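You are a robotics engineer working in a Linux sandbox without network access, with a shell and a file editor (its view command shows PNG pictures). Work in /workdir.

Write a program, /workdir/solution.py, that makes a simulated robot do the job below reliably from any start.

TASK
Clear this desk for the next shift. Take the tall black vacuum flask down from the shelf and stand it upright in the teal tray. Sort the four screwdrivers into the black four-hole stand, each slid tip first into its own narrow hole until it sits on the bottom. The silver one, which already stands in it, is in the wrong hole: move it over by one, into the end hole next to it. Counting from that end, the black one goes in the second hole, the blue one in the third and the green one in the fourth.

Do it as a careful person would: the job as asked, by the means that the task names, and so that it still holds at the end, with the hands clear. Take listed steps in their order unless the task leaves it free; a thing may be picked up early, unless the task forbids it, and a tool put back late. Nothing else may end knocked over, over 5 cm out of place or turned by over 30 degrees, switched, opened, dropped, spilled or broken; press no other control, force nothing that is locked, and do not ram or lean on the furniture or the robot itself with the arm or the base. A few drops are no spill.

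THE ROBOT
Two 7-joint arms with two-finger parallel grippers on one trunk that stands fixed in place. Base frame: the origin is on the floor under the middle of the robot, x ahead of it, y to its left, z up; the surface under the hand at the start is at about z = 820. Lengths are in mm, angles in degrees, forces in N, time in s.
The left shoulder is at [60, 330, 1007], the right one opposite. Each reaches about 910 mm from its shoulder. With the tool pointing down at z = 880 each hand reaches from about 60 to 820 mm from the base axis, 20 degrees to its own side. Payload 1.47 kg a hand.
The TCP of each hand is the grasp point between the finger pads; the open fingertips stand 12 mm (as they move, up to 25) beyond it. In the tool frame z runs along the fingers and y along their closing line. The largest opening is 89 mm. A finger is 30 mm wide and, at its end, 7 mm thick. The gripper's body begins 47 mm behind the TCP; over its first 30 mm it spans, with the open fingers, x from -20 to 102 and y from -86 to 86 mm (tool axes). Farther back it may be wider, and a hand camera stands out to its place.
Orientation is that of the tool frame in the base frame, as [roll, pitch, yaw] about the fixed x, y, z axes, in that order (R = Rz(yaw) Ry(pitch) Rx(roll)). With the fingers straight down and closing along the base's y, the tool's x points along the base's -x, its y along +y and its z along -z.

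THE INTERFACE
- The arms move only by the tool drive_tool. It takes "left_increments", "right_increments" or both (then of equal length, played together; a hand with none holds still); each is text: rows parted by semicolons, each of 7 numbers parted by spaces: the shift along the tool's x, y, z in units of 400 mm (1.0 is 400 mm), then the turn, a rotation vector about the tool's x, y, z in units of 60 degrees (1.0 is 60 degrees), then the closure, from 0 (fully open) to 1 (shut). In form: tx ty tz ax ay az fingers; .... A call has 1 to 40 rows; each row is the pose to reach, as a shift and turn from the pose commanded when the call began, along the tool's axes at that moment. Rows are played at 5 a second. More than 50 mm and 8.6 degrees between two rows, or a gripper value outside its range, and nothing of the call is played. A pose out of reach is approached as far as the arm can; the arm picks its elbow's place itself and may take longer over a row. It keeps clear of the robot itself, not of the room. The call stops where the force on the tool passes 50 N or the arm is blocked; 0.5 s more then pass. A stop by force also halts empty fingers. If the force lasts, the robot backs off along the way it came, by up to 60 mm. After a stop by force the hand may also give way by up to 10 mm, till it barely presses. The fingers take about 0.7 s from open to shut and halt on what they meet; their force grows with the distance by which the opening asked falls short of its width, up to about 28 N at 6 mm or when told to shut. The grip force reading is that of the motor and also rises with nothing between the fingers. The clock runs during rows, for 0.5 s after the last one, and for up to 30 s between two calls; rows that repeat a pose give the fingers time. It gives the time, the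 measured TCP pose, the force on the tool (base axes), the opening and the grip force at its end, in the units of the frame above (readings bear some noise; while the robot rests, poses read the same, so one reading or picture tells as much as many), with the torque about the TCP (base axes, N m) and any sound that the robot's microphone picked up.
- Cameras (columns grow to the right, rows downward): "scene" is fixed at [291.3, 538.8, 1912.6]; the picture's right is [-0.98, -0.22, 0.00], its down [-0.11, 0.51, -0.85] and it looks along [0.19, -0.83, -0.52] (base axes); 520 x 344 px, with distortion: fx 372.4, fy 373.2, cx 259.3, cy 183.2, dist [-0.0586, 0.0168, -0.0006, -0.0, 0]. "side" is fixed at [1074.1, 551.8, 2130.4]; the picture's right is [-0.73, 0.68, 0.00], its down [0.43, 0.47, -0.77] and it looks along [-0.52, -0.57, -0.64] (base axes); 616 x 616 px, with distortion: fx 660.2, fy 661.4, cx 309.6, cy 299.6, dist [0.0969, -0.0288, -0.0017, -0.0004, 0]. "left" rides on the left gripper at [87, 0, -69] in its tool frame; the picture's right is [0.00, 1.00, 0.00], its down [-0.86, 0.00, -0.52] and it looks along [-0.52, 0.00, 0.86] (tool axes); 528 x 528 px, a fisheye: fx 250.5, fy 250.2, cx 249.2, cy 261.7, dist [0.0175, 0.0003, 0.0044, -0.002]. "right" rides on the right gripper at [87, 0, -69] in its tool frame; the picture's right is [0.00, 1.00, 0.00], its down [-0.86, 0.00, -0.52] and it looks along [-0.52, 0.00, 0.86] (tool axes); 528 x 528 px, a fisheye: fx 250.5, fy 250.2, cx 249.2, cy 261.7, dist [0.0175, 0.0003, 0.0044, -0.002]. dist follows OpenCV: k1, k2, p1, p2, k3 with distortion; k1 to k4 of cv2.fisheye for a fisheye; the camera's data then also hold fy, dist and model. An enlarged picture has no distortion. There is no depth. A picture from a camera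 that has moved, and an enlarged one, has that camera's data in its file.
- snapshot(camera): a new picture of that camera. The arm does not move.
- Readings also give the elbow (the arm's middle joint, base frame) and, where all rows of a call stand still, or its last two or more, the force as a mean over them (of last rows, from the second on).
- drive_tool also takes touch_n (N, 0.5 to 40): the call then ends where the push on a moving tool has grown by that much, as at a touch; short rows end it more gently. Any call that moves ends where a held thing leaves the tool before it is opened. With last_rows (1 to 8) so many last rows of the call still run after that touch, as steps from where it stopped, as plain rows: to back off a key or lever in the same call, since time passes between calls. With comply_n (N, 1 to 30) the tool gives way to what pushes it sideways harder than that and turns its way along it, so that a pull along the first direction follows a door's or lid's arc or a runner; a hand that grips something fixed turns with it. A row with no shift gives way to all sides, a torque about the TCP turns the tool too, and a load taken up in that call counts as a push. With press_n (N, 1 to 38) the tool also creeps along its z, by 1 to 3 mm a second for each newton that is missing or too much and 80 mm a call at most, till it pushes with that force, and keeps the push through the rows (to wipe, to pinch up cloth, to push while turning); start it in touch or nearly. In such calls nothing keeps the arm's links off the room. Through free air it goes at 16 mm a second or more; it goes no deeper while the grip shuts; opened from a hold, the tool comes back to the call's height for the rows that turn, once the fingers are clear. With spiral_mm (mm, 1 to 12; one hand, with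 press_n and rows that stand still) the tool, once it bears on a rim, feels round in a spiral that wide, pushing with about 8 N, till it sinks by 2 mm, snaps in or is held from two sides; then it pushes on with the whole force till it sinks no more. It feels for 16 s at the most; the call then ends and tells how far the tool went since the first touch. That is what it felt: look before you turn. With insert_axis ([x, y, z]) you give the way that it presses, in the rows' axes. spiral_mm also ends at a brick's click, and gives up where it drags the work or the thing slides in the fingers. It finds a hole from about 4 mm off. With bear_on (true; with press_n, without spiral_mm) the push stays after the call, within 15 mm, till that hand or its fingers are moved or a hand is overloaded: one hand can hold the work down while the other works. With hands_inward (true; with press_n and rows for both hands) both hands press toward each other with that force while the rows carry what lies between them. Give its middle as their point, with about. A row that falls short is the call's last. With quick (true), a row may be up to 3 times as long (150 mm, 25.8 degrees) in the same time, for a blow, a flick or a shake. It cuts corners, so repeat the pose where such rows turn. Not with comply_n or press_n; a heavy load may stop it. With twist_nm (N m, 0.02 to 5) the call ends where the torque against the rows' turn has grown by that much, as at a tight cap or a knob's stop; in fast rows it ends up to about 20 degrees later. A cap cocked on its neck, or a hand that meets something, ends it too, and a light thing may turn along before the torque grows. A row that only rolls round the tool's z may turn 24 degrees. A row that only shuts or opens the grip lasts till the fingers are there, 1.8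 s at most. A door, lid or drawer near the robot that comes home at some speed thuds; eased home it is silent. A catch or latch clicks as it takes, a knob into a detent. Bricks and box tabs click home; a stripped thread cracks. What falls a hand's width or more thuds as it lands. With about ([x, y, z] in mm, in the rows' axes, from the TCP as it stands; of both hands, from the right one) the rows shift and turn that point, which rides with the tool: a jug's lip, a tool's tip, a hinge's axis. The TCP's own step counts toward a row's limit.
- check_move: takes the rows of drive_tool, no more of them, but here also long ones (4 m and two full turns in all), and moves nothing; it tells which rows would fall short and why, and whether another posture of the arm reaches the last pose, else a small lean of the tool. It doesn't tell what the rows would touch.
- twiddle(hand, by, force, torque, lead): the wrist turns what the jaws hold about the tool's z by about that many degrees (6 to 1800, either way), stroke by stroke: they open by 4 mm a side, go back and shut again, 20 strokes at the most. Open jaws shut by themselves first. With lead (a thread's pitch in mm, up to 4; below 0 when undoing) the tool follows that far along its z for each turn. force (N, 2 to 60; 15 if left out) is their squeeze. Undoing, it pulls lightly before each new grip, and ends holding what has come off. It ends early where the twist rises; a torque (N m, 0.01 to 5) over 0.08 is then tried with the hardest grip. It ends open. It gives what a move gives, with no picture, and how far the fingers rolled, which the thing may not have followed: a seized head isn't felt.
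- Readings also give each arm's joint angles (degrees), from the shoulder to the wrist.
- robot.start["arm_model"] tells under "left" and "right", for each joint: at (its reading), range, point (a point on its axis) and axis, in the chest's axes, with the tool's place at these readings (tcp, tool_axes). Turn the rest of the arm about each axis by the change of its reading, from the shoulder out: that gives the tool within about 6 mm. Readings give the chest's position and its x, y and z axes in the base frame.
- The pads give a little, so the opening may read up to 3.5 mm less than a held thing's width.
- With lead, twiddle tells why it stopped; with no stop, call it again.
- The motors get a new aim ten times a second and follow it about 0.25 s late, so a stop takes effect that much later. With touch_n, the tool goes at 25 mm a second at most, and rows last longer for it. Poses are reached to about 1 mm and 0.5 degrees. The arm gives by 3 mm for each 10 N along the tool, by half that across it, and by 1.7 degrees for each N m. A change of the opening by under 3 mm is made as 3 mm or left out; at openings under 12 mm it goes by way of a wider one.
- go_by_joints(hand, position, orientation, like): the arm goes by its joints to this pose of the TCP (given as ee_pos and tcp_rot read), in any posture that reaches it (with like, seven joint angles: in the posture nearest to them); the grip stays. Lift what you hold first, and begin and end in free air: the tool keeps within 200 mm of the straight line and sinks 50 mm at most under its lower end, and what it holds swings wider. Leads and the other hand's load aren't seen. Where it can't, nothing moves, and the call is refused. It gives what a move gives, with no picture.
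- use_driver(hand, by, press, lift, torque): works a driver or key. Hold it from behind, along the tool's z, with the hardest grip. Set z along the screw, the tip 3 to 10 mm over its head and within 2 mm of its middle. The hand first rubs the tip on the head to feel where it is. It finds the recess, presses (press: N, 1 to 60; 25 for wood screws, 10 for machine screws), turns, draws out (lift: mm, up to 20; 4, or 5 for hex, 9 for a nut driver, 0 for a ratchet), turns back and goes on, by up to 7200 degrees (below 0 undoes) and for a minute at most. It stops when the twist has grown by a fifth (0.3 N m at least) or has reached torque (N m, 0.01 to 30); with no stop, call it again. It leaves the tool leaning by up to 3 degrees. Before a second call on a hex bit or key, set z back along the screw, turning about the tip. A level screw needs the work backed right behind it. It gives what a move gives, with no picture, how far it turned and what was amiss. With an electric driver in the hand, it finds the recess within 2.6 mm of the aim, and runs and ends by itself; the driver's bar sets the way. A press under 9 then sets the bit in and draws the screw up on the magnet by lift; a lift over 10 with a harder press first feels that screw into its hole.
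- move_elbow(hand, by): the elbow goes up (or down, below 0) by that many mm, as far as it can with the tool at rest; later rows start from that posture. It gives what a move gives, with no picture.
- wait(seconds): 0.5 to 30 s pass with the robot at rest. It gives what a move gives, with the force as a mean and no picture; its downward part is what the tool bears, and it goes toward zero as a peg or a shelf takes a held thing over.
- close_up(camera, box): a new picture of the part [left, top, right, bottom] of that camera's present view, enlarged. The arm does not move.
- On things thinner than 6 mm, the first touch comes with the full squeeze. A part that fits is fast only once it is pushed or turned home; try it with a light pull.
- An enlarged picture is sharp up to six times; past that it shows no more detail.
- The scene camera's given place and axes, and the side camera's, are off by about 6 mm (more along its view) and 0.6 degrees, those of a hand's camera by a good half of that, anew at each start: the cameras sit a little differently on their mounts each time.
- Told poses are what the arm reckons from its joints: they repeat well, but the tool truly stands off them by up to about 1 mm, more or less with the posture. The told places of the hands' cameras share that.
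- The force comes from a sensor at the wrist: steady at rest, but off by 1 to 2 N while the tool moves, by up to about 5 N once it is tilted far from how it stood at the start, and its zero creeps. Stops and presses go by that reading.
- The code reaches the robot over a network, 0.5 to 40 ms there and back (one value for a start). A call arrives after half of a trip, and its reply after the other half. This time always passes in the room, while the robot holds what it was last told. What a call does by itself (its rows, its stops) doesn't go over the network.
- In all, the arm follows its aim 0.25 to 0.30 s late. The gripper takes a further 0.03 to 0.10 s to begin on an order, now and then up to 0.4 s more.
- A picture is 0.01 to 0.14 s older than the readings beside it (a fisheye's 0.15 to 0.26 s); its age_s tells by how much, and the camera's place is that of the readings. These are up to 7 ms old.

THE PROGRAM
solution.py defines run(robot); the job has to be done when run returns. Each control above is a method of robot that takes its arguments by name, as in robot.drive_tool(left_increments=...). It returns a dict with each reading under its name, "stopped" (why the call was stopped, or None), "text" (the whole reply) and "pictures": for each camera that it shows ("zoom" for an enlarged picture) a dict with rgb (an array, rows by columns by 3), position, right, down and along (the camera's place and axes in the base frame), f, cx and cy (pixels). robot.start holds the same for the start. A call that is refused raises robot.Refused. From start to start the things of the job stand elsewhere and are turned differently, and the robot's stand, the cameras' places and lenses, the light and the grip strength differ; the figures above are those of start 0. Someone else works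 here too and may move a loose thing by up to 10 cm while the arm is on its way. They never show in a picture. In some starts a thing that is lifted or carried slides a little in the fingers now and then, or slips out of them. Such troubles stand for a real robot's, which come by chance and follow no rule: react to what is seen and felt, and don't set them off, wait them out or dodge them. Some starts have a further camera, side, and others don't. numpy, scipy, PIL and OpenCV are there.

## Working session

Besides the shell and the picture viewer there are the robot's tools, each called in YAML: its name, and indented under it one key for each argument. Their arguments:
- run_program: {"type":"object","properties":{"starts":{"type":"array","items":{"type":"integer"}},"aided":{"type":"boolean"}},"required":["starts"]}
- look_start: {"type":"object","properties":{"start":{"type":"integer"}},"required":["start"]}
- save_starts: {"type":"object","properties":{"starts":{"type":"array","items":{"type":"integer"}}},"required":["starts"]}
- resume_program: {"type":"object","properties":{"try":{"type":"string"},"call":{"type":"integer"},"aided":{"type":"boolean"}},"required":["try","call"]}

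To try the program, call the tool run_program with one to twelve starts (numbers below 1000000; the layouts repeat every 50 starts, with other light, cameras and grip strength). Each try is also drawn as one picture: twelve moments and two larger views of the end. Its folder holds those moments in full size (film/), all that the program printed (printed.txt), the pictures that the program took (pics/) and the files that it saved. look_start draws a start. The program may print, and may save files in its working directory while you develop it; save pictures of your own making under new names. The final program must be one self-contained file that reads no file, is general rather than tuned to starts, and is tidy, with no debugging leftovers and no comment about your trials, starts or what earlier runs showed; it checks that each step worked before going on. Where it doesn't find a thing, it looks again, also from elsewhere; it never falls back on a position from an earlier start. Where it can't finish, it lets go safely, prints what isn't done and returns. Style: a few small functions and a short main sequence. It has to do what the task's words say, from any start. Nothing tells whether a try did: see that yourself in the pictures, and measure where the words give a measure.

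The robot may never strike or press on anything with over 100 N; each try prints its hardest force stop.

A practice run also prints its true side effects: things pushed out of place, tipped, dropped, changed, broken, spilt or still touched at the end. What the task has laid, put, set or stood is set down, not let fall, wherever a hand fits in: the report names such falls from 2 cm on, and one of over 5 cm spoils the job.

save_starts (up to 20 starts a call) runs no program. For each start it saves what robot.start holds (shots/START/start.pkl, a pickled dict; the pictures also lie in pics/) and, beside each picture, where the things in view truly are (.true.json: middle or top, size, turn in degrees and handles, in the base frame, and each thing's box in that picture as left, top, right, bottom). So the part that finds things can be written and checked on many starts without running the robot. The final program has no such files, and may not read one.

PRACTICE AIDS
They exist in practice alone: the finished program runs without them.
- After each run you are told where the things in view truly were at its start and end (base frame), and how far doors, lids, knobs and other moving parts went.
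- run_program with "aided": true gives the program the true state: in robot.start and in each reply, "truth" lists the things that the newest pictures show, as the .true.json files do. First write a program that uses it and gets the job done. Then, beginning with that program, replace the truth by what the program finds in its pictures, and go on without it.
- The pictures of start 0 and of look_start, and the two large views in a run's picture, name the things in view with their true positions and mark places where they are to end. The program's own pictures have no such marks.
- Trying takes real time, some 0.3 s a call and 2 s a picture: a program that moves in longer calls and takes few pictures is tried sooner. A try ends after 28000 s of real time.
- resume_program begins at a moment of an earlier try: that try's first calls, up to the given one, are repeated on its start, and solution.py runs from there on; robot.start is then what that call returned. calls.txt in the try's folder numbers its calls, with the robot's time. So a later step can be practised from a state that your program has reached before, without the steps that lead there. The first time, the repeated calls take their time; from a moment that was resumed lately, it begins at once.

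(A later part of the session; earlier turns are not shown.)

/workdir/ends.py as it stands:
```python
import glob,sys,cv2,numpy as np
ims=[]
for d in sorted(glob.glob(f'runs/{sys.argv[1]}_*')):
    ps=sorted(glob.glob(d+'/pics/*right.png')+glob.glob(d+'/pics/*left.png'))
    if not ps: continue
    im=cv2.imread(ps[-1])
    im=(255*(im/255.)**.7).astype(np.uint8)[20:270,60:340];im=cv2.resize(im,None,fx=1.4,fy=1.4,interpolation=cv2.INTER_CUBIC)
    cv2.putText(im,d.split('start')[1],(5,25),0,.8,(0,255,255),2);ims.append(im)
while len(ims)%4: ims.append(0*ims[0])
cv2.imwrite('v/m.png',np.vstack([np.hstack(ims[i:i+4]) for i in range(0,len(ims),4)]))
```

run_program:
  starts: [5042,5003,5028,5001,5045,5014,5036]

```text
start 5042: the program ran to its end; ended at 447 s after 294 calls; force stops 0; side effects: none; picture: runs/046_start5042/film.png
truly, at the start (base frame, mm): vacuum flask middle [585.0, 569.0, 1416.0], turned 138.0 degrees; job tray middle [276.0, 771.0, 836.0], turned -45.0 degrees; screwdriver middle [400.0, 622.0, 890.0], turned -45.0 degrees; desk stand hole one top [378.0, 640.0, 828.0], turned -45.0 degrees; screwdriver middle [444.0, 473.0, 826.0], turned -45.0 degrees; desk stand hole two top [400.0, 619.0, 828.0], turned -45.0 degrees; screwdriver middle [480.0, 437.0, 826.0], turned -45.0 degrees; desk stand hole three top [421.0, 598.0, 828.0], turned -45.0 degrees; screwdriver middle [515.0, 402.0, 826.0], turned -45.0 degrees; desk stand hole four top [442.0, 576.0, 828.0], turned -45.0 degrees; hot air wand cord middle [304.0, 743.0, 1198.0]; soldering iron cord middle [246.0, 828.0, 1330.0]; wide rework station iron switch middle [270.0, 815.0, 1340.0], turned to -12.0 degrees (shut -12.0, open 12.0); shelf power supply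 power switch middle [339.0, 659.0, 1335.0], turned to 12.0 degrees (shut -12.0, open 12.0); wide rework station iron heat dial middle [292.0, 784.0, 1374.0], turned to 0.0 degrees (shut 0.0, open 240.0); wide rework station air flow dial middle [242.0, 834.0, 1374.0], turned to 120.0 degrees (shut 0.0, open 240.0)
truly, at the end (base frame, mm): vacuum flask middle [245.0, 777.0, 934.0], turned 157.0 degrees; job tray middle [276.0, 771.0, 836.0], turned -45.0 degrees; screwdriver middle [376.0, 640.0, 890.0], turned -49.0 degrees; desk stand hole one top [378.0, 640.0, 828.0], turned -45.0 degrees; screwdriver middle [401.0, 617.0, 890.0], turned -125.0 degrees; desk stand hole two top [399.0, 619.0, 828.0], turned -45.0 degrees; screwdriver middle [421.0, 596.0, 890.0], turned -170.0 degrees; desk stand hole three top [421.0, 598.0, 828.0], turned -45.0 degrees; screwdriver middle [441.0, 574.0, 890.0], turned -169.0 degrees; desk stand hole four top [442.0, 576.0, 828.0], turned -45.0 degrees; screwdriver stand middle [410.0, 608.0, 857.0], turned -45.0 degrees; hot air wand cord middle [304.0, 742.0, 1198.0]; shelf power supply power switch middle [339.0, 659.0, 1335.0], turned to 12.0 degrees (shut -12.0, open 12.0); shelf power supply voltage dial middle [344.0, 645.0, 1374.0], turned to 120.0 degrees (shut 0.0, open 240.0)
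truly, parts that move: wide rework station iron switch turns from -12 (shut) to 12 (open) degrees: -12 at the start, -12 to -12 on the way, -12 at the end; shelf power supply power switch turns from -12 (shut) to 12 (open) degrees: 12 at the start, 12 to 12 on the way, 12 at the end; wide rework station iron heat dial turns from 0 (shut) to 240 (open) degrees: 0 at the start, 0 to 0 on the way, 0 at the end; wide rework station air flow dial turns from 0 (shut) to 240 (open) degrees: 120 at the start, 120 to 120 on the way, 120 at the end; shelf power supply voltage dial turns from 0 (shut) to 240 (open) degrees: 120 at the start, 120 to 120 on the way, 120 at the end; light bar wall switch turns from -12 (shut) to 12 (open) degrees: 12 at the start, 12 to 12 on the way, 12 at the end; stereo microscope ring light switch turns from -12 (shut) to 12 (open) degrees: -12 at the start, -12 to -12 on the way, -12 at the end; stereo microscope focus knob turns from 0 (shut) to 240 (open) degrees: 0 at the start, 0 to 0 on the way, 0 at the end
Done: the flask stands in the tray and the screwdrivers are sorted.

start 5003: the program ran to its end; ended at 402 s after 253 calls; force stops 0; side effects: none; picture: runs/046_start5003/film.png
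truly, at the start (base frame, mm): vacuum flask middle [456.0, -560.0, 1416.0], turned 44.0 degrees; job tray middle [629.0, -276.0, 836.0], turned -135.0 degrees; screwdriver middle [480.0, -400.0, 890.0], turned -135.0 degrees; desk stand hole one top [499.0, -378.0, 828.0], turned -135.0 degrees; screwdriver middle [331.0, -444.0, 826.0], turned -135.0 degrees; desk stand hole two top [477.0, -400.0, 828.0], turned -135.0 degrees; screwdriver middle [296.0, -480.0, 826.0], turned -135.0 degrees; desk stand hole three top [456.0, -421.0, 828.0], turned -135.0 degrees; screwdriver middle [260.0, -515.0, 826.0], turned -135.0 degrees; desk stand hole four top [435.0, -442.0, 828.0], turned -135.0 degrees; light bar wall switch middle [257.0, -809.0, 1067.0], turned to 12.0 degrees (shut -12.0, open 12.0); shelf power supply output button middle [470.0, -388.0, 1378.0], slid to -0.0 (shut 0.0, open 3.0)
truly, at the end (base frame, mm): vacuum flask middle [635.0, -243.0, 934.0], turned 64.0 degrees; job tray middle [629.0, -276.0, 836.0], turned -135.0 degrees; screwdriver middle [500.0, -377.0, 890.0], turned -142.0 degrees; desk stand hole one top [499.0, -378.0, 828.0], turned -135.0 degrees; screwdriver middle [478.0, -398.0, 890.0], turned 118.0 degrees; desk stand hole two top [478.0, -399.0, 828.0], turned -135.0 degrees; screwdriver middle [455.0, -421.0, 890.0], turned 98.0 degrees; desk stand hole three top [456.0, -421.0, 828.0], turned -135.0 degrees; screwdriver middle [436.0, -439.0, 890.0], turned 70.0 degrees; desk stand hole four top [435.0, -442.0, 828.0], turned -135.0 degrees; screwdriver stand middle [467.0, -410.0, 857.0], turned -135.0 degrees; hot air wand cord middle [601.0, -304.0, 1198.0]; shelf power supply power switch middle [517.0, -339.0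, 1335.0], turned to 12.0 degrees (shut -12.0, open 12.0); shelf power supply output button middle [470.0, -388.0, 1378.0], slid to -0.0 (shut 0.0, open 3.0); shelf power supply voltage dial middle [504.0, -344.0, 1374.0], turned to 120.0 degrees (shut 0.0, open 240.0)
truly, parts that move: light bar wall switch turns from -12 (shut) to 12 (open) degrees: 12 at the start, 12 to 12 on the way, 12 at the end; shelf power supply output button slides from 0 (shut) to 3 (open) mm: -0 at the start, -0 to -0 on the way, -0 at the end; shelf power supply power switch turns from -12 (shut) to 12 (open) degrees: 12 at the start, 12 to 12 on the way, 12 at the end; shelf power supply voltage dial turns from 0 (shut) to 240 (open) degrees: 120 at the start, 120 to 120 on the way, 120 at the end; wide rework station iron heat dial turns from 0 (shut) to 240 (open) degrees: 0 at the start, 0 to 0 on the way, 0 at the end; stereo microscope focus knob turns from 0 (shut) to 240 (open) degrees: 0 at the start, 0 to 0 on the way, 0 at the end; stereo microscope ring light switch turns from -12 (shut) to 12 (open) degrees: -12 at the start, -12 to -12 on the way, -12 at the end; wide rework station iron switch turns from -12 (shut) to 12 (open) degrees: -12 at the start, -12 to -12 on the way, -12 at the end
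Done: the flask stands in the tray and the screwdrivers are sorted.

start 5028: the program ran to its end; ended at 553 s after 344 calls; force stops 0; side effects: none; picture: runs/046_start5028/film.png
truly, at the start (base frame, mm): vacuum flask middle [816.0, -209.0, 1416.0], turned 69.0 degrees; job tray middle [740.0, 350.0, 836.0], turned -90.0 degrees; screwdriver middle [722.0, 157.0, 890.0], turned -90.0 degrees; desk stand hole one top [720.0, 185.0, 828.0], turned -90.0 degrees; screwdriver middle [648.0, 20.0, 826.0], turned -90.0 degrees; desk stand hole two top [720.0, 155.0, 828.0], turned -90.0 degrees; screwdriver middle [648.0, -30.0, 826.0], turned -90.0 degrees; desk stand hole three top [720.0, 125.0, 828.0], turned -90.0 degrees; screwdriver middle [648.0, -80.0, 826.0], turned -90.0 degrees; desk stand hole four top [720.0, 95.0, 828.0], turned -90.0 degrees; shelf power supply power switch middle [706.0, 226.0, 1335.0], turned to 12.0 degrees (shut -12.0, open 12.0); hot air wand cord middle [740.0, 310.0, 1198.0]; shelf power supply voltage dial middle [700.0, 213.0, 1374.0], turned to 120.0 degrees (shut 0.0, open 240.0); shelf power supply output button middle [707.0, 158.0, 1378.0], slid to -0.0 (shut 0.0, open 3.0)
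truly, at the end (base frame, mm): vacuum flask middle [726.0, 376.0, 934.0], turned 109.0 degrees; job tray middle [740.0, 350.0, 836.0], turned -90.0 degrees; screwdriver middle [721.0, 184.0, 890.0], turned -103.0 degrees; desk stand hole one top [720.0, 185.0, 828.0], turned -90.0 degrees; screwdriver middle [718.0, 153.0, 890.0], turned 175.0 degrees; desk stand hole two top [720.0, 155.0, 828.0], turned -90.0 degrees; screwdriver middle [718.0, 123.0, 890.0], turned 159.0 degrees; desk stand hole three top [720.0, 125.0, 828.0], turned -90.0 degrees; screwdriver middle [718.0, 95.0, 890.0], turned 114.0 degrees; desk stand hole four top [720.0, 95.0, 828.0], turned -90.0 degrees; screwdriver stand middle [720.0, 140.0, 857.0], turned -90.0 degrees; hot air wand cord middle [741.0, 310.0, 1198.0]; shelf power supply power switch middle [706.0, 226.0, 1335.0], turned to 12.0 degrees (shut -12.0, open 12.0); shelf power supply voltage dial middle [700.0, 213.0, 1374.0], turned to 120.0 degrees (shut 0.0, open 240.0); shelf power supply output button middle [707.0, 158.0, 1378.0], slid to -0.0 (shut 0.0, open 3.0); soldering iron cord middle [759.0, 411.0, 1330.0]
truly, parts that move: shelf power supply power switch turns from -12 (shut) to 12 (open) degrees: 12 at the start, 12 to 12 on the way, 12 at the end; shelf power supply voltage dial turns from 0 (shut) to 240 (open) degrees: 120 at the start, 120 to 120 on the way, 120 at the end; shelf power supply output button slides from 0 (shut) to 3 (open) mm: -0 at the start, -0 to -0 on the way, -0 at the end; light bar wall switch turns from -12 (shut) to 12 (open) degrees: 12 at the start, 12 to 12 on the way, 12 at the end; wide rework station iron heat dial turns from 0 (shut) to 240 (open) degrees: 0 at the start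, 0 to 0 on the way, 0 at the end; stereo microscope focus knob turns from 0 (shut) to 240 (open) degrees: 0 at the start, 0 to 0 on the way, 0 at the end; stereo microscope ring light switch turns from -12 (shut) to 12 (open) degrees: -12 at the start, -12 to -12 on the way, -12 at the end; wide rework station iron switch turns from -12 (shut) to 12 (open) degrees: -12 at the start, -12 to -12 on the way, -12 at the end
Done: the flask stands in the tray and the screwdrivers are sorted.

start 5001: the program ran to its end; ended at 300 s after 200 calls; force stops 0; side effects: none; picture: runs/046_start5001/film.png
truly, at the start (base frame, mm): vacuum flask middle [569.0, -653.0, 1416.0], turned -104.0 degrees; job tray middle [771.0, -346.0, 836.0], turned -135.0 degrees; screwdriver middle [622.0, -471.0, 890.0], turned -135.0 degrees; desk stand hole one top [640.0, -449.0, 828.0], turned -135.0 degrees; screwdriver middle [473.0, -515.0, 826.0], turned -135.0 degrees; desk stand hole two top [619.0, -470.0, 828.0], turned -135.0 degrees; screwdriver middle [437.0, -550.0, 826.0], turned -135.0 degrees; desk stand hole three top [598.0, -491.0, 828.0], turned -135.0 degrees; screwdriver middle [402.0, -586.0, 826.0], turned -135.0 degrees; desk stand hole four top [576.0, -513.0, 828.0], turned -135.0 degrees; light bar wall switch middle [398.0, -879.0, 1067.0], turned to 12.0 degrees (shut -12.0, open 12.0); solder reel middle [226.0, -1117.0, 1353.0], turned -135.0 degrees; ceramic fuse middle [64.0, -771.0, 824.0], turned -115.0 degrees; solder reel middle [226.0, -1117.0, 1379.0], turned -95.0 degrees; lithium cell middle [230.0, -930.0, 852.0], turned -135.0 degrees; contact plate middle [106.0, -884.0, 832.0], turned -135.0 degrees
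truly, at the end (base frame, mm): vacuum flask middle [758.0, -357.0, 934.0], turned -114.0 degrees; job tray middle [771.0, -346.0, 836.0], turned -135.0 degrees; screwdriver middle [643.0, -449.0, 890.0], turned -141.0 degrees; desk stand hole one top [640.0, -449.0, 828.0], turned -135.0 degrees; screwdriver middle [619.0, -473.0, 890.0], turned 144.0 degrees; desk stand hole two top [619.0, -470.0, 828.0], turned -135.0 degrees; screwdriver middle [598.0, -489.0, 890.0], turned 130.0 degrees; desk stand hole three top [598.0, -491.0, 828.0], turned -135.0 degrees; screwdriver middle [579.0, -513.0, 890.0], turned 70.0 degrees; desk stand hole four top [577.0, -513.0, 828.0], turned -135.0 degrees; screwdriver stand middle [608.0, -481.0, 857.0], turned -135.0 degrees; hot air wand cord middle [743.0, -375.0, 1198.0]; shelf power supply power switch middle [659.0, -410.0, 1335.0], turned to 12.0 degrees (shut -12.0, open 12.0); shelf power supply output button middle [611.0, -459.0, 1378.0], slid to -0.0 (shut 0.0, open 3.0); shelf power supply voltage dial middle [645.0, -415.0, 1374.0], turned to 120.0 degrees (shut 0.0, open 240.0)
truly, parts that move: light bar wall switch turns from -12 (shut) to 12 (open) degrees: 12 at the start, 12 to 12 on the way, 12 at the end; shelf power supply output button slides from 0 (shut) to 3 (open) mm: -0 at the start, -0 to -0 on the way, -0 at the end; shelf power supply power switch turns from -12 (shut) to 12 (open) degrees: 12 at the start, 12 to 12 on the way, 12 at the end; shelf power supply voltage dial turns from 0 (shut) to 240 (open) degrees: 120 at the start, 120 to 120 on the way, 120 at the end; wide rework station iron heat dial turns from 0 (shut) to 240 (open) degrees: 0 at the start, 0 to 0 on the way, 0 at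 the end; stereo microscope focus knob turns from 0 (shut) to 240 (open) degrees: 0 at the start, 0 to 0 on the way, 0 at the end; stereo microscope ring light switch turns from -12 (shut) to 12 (open) degrees: -12 at the start, -12 to -12 on the way, -12 at the end; wide rework station iron switch turns from -12 (shut) to 12 (open) degrees: -12 at the start, -12 to -12 on the way, -12 at the end
Done: the flask stands in the tray and the screwdrivers are sorted.

start 5045: the program ran to its end; ended at 342 s after 206 calls; force stops 0; side effects: none; picture: runs/046_start5045/film.png
truly, at the start (base frame, mm): vacuum flask middle [843.0, 275.0, 1416.0], turned -87.0 degrees; job tray middle [790.0, 600.0, 836.0], turned -90.0 degrees; screwdriver middle [772.0, 407.0, 890.0], turned -90.0 degrees; desk stand hole one top [770.0, 435.0, 828.0], turned -90.0 degrees; screwdriver middle [698.0, 270.0, 826.0], turned -90.0 degrees; desk stand hole two top [770.0, 405.0, 828.0], turned -90.0 degrees; screwdriver middle [698.0, 220.0, 826.0], turned -90.0 degrees; desk stand hole three top [770.0, 375.0, 828.0], turned -90.0 degrees; screwdriver middle [698.0, 170.0, 826.0], turned -90.0 degrees; desk stand hole four top [770.0, 345.0, 828.0], turned -90.0 degrees
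truly, at the end (base frame, mm): vacuum flask middle [783.0, 583.0, 934.0], turned -83.0 degrees; job tray middle [790.0, 600.0, 836.0], turned -90.0 degrees; screwdriver middle [772.0, 437.0, 890.0], turned -102.0 degrees; desk stand hole one top [770.0, 435.0, 828.0], turned -90.0 degrees; screwdriver middle [768.0, 403.0, 890.0], turned 165.0 degrees; desk stand hole two top [770.0, 405.0, 828.0], turned -90.0 degrees; screwdriver middle [768.0, 374.0, 890.0], turned 166.0 degrees; desk stand hole three top [770.0, 375.0, 828.0], turned -90.0 degrees; screwdriver middle [768.0, 343.0, 890.0], turned 106.0 degrees; desk stand hole four top [770.0, 345.0, 828.0], turned -90.0 degrees; screwdriver stand middle [770.0, 390.0, 857.0], turned -90.0 degrees; hot air wand cord middle [790.0, 560.0, 1198.0]; shelf power supply power switch middle [756.0, 476.0, 1335.0], turned to 12.0 degrees (shut -12.0, open 12.0); shelf power supply output button middle [757.0, 408.0, 1378.0], slid to -0.0 (shut 0.0, open 3.0); shelf power supply voltage dial middle [750.0, 463.0, 1374.0], turned to 120.0 degrees (shut 0.0, open 240.0)
truly, parts that move: shelf power supply output button slides from 0 (shut) to 3 (open) mm: -0 at the start, -0 to -0 on the way, -0 at the end; shelf power supply power switch turns from -12 (shut) to 12 (open) degrees: 12 at the start, 12 to 12 on the way, 12 at the end; shelf power supply voltage dial turns from 0 (shut) to 240 (open) degrees: 120 at the start, 120 to 120 on the way, 120 at the end; wide rework station iron heat dial turns from 0 (shut) to 240 (open) degrees: 0 at the start, 0 to 0 on the way, 0 at the end; wide rework station iron switch turns from -12 (shut) to 12 (open) degrees: -12 at the start, -12 to -12 on the way, -12 at the end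; stereo microscope ring light switch turns from -12 (shut) to 12 (open) degrees: -12 at the start, -12 to -12 on the way, -12 at the end; stereo microscope focus knob turns from 0 (shut) to 240 (open) degrees: 0 at the start, 0 to 0 on the way, 0 at the end; light bar wall switch turns from -12 (shut) to 12 (open) degrees: 12 at the start, 12 to 12 on the way, 12 at the end
Done: the flask stands in the tray and the screwdrivers are sorted.

start 5014: the program ran to its end; ended at 392 s after 245 calls; force stops 0; side effects: none; picture: runs/046_start5014/film.png
truly, at the start (base frame, mm): vacuum flask middle [579.0, -655.0, 1416.0], turned 5.0 degrees; job tray middle [771.0, -346.0, 836.0], turned -135.0 degrees; screwdriver middle [622.0, -471.0, 890.0], turned -135.0 degrees; desk stand hole one top [640.0, -449.0, 828.0], turned -135.0 degrees; screwdriver middle [473.0, -515.0, 826.0], turned -135.0 degrees; desk stand hole two top [619.0, -470.0, 828.0], turned -135.0 degrees; screwdriver middle [437.0, -550.0, 826.0], turned -135.0 degrees; desk stand hole three top [598.0, -491.0, 828.0], turned -135.0 degrees; screwdriver middle [402.0, -586.0, 826.0], turned -135.0 degrees; desk stand hole four top [576.0, -513.0, 828.0], turned -135.0 degrees; light bar wall switch middle [398.0, -879.0, 1067.0], turned to 12.0 degrees (shut -12.0, open 12.0); solder reel middle [226.0, -1117.0, 1353.0], turned -135.0 degrees; ceramic fuse middle [64.0, -771.0, 824.0], turned -115.0 degrees; solder reel middle [226.0, -1117.0, 1379.0], turned -95.0 degrees; lithium cell middle [230.0, -930.0, 852.0], turned -135.0 degrees; contact plate middle [106.0, -884.0, 832.0], turned -135.0 degrees
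truly, at the end (base frame, mm): vacuum flask middle [786.0, -320.0, 934.0], turned 66.0 degrees; job tray middle [771.0, -347.0, 836.0], turned -135.0 degrees; screwdriver middle [642.0, -448.0, 890.0], turned -142.0 degrees; desk stand hole one top [640.0, -449.0, 828.0], turned -135.0 degrees; screwdriver middle [619.0, -471.0, 890.0], turned 131.0 degrees; desk stand hole two top [619.0, -470.0, 828.0], turned -135.0 degrees; screwdriver middle [595.0, -492.0, 890.0], turned 131.0 degrees; desk stand hole three top [598.0, -491.0, 828.0], turned -135.0 degrees; screwdriver middle [575.0, -514.0, 890.0], turned 71.0 degrees; desk stand hole four top [576.0, -513.0, 828.0], turned -135.0 degrees; screwdriver stand middle [608.0, -481.0, 857.0], turned -135.0 degrees; hot air wand cord middle [742.0, -375.0, 1198.0]; shelf power supply power switch middle [659.0, -410.0, 1335.0], turned to 12.0 degrees (shut -12.0, open 12.0); shelf power supply output button middle [611.0, -459.0, 1378.0], slid to -0.0 (shut 0.0, open 3.0); shelf power supply voltage dial middle [645.0, -415.0, 1374.0], turned to 120.0 degrees (shut 0.0, open 240.0)
truly, parts that move: light bar wall switch turns from -12 (shut) to 12 (open) degrees: 12 at the start, 12 to 12 on the way, 12 at the end; shelf power supply output button slides from 0 (shut) to 3 (open) mm: -0 at the start, -0 to -0 on the way, -0 at the end; shelf power supply power switch turns from -12 (shut) to 12 (open) degrees: 12 at the start, 12 to 12 on the way, 12 at the end; shelf power supply voltage dial turns from 0 (shut) to 240 (open) degrees: 120 at the start, 120 to 120 on the way, 120 at the end; wide rework station iron heat dial turns from 0 (shut) to 240 (open) degrees: 0 at the start, 0 to 0 on the way, 0 at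 the end; stereo microscope focus knob turns from 0 (shut) to 240 (open) degrees: 0 at the start, 0 to 0 on the way, 0 at the end; stereo microscope ring light switch turns from -12 (shut) to 12 (open) degrees: -12 at the start, -12 to -12 on the way, -12 at the end; wide rework station iron switch turns from -12 (shut) to 12 (open) degrees: -12 at the start, -12 to -12 on the way, -12 at the end
Done: the flask stands in the tray and the screwdrivers are sorted.

start 5036: the program ran to its end; ended at 321 s after 211 calls; force stops 0; side effects: none; picture: runs/046_start5036/film.png
truly, at the start (base frame, mm): vacuum flask middle [437.0, -788.0, 1416.0], turned -129.0 degrees; job tray middle [771.0, -346.0, 836.0], turned -135.0 degrees; screwdriver middle [622.0, -471.0, 890.0], turned -135.0 degrees; desk stand hole one top [640.0, -449.0, 828.0], turned -135.0 degrees; screwdriver middle [473.0, -515.0, 826.0], turned -135.0 degrees; desk stand hole two top [619.0, -470.0, 828.0], turned -135.0 degrees; screwdriver middle [437.0, -550.0, 826.0], turned -135.0 degrees; desk stand hole three top [598.0, -491.0, 828.0], turned -135.0 degrees; screwdriver middle [402.0, -586.0, 826.0], turned -135.0 degrees; desk stand hole four top [576.0, -513.0, 828.0], turned -135.0 degrees; light bar wall switch middle [398.0, -879.0, 1067.0], turned to 12.0 degrees (shut -12.0, open 12.0); solder reel middle [226.0, -1117.0, 1353.0], turned -135.0 degrees; ceramic fuse middle [64.0, -771.0, 824.0], turned -115.0 degrees; solder reel middle [226.0, -1117.0, 1379.0], turned -95.0 degrees; lithium cell middle [230.0, -930.0, 852.0], turned -135.0 degrees; contact plate middle [106.0, -884.0, 832.0], turned -135.0 degrees
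truly, at the end (base frame, mm): vacuum flask middle [761.0, -361.0, 934.0], turned -116.0 degrees; job tray middle [771.0, -346.0, 836.0], turned -135.0 degrees; screwdriver middle [641.0, -447.0, 890.0], turned -137.0 degrees; desk stand hole one top [640.0, -449.0, 828.0], turned -135.0 degrees; screwdriver middle [620.0, -468.0, 890.0], turned 130.0 degrees; desk stand hole two top [619.0, -470.0, 828.0], turned -135.0 degrees; screwdriver middle [598.0, -489.0, 890.0], turned 130.0 degrees; desk stand hole three top [598.0, -491.0, 828.0], turned -135.0 degrees; screwdriver middle [578.0, -510.0, 890.0], turned 70.0 degrees; desk stand hole four top [576.0, -513.0, 828.0], turned -135.0 degrees; screwdriver stand middle [608.0, -481.0, 857.0], turned -135.0 degrees; hot air wand cord middle [742.0, -375.0, 1198.0]; shelf power supply power switch middle [659.0, -410.0, 1335.0], turned to 12.0 degrees (shut -12.0, open 12.0); shelf power supply voltage dial middle [645.0, -415.0, 1374.0], turned to 120.0 degrees (shut 0.0, open 240.0)
truly, parts that move: light bar wall switch turns from -12 (shut) to 12 (open) degrees: 12 at the start, 12 to 12 on the way, 12 at the end; shelf power supply power switch turns from -12 (shut) to 12 (open) degrees: 12 at the start, 12 to 12 on the way, 12 at the end; shelf power supply voltage dial turns from 0 (shut) to 240 (open) degrees: 120 at the start, 120 to 120 on the way, 120 at the end; wide rework station iron heat dial turns from 0 (shut) to 240 (open) degrees: 0 at the start, 0 to 0 on the way, 0 at the end; shelf power supply output button slides from 0 (shut) to 3 (open) mm: -0 at the start, -0 to -0 on the way, -0 at the end; stereo microscope focus knob turns from 0 (shut) to 240 (open) degrees: 0 at the start, 0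 to 0 on the way, 0 at the end; stereo microscope ring light switch turns from -12 (shut) to 12 (open) degrees: -12 at the start, -12 to -12 on the way, -12 at the end; wide rework station iron switch turns from -12 (shut) to 12 (open) degrees: -12 at the start, -12 to -12 on the way, -12 at the end
Done: the flask stands in the tray and the screwdrivers are sorted.
```

```bash
cd /workdir && python ends.py 046
```

```text
(no output)
```

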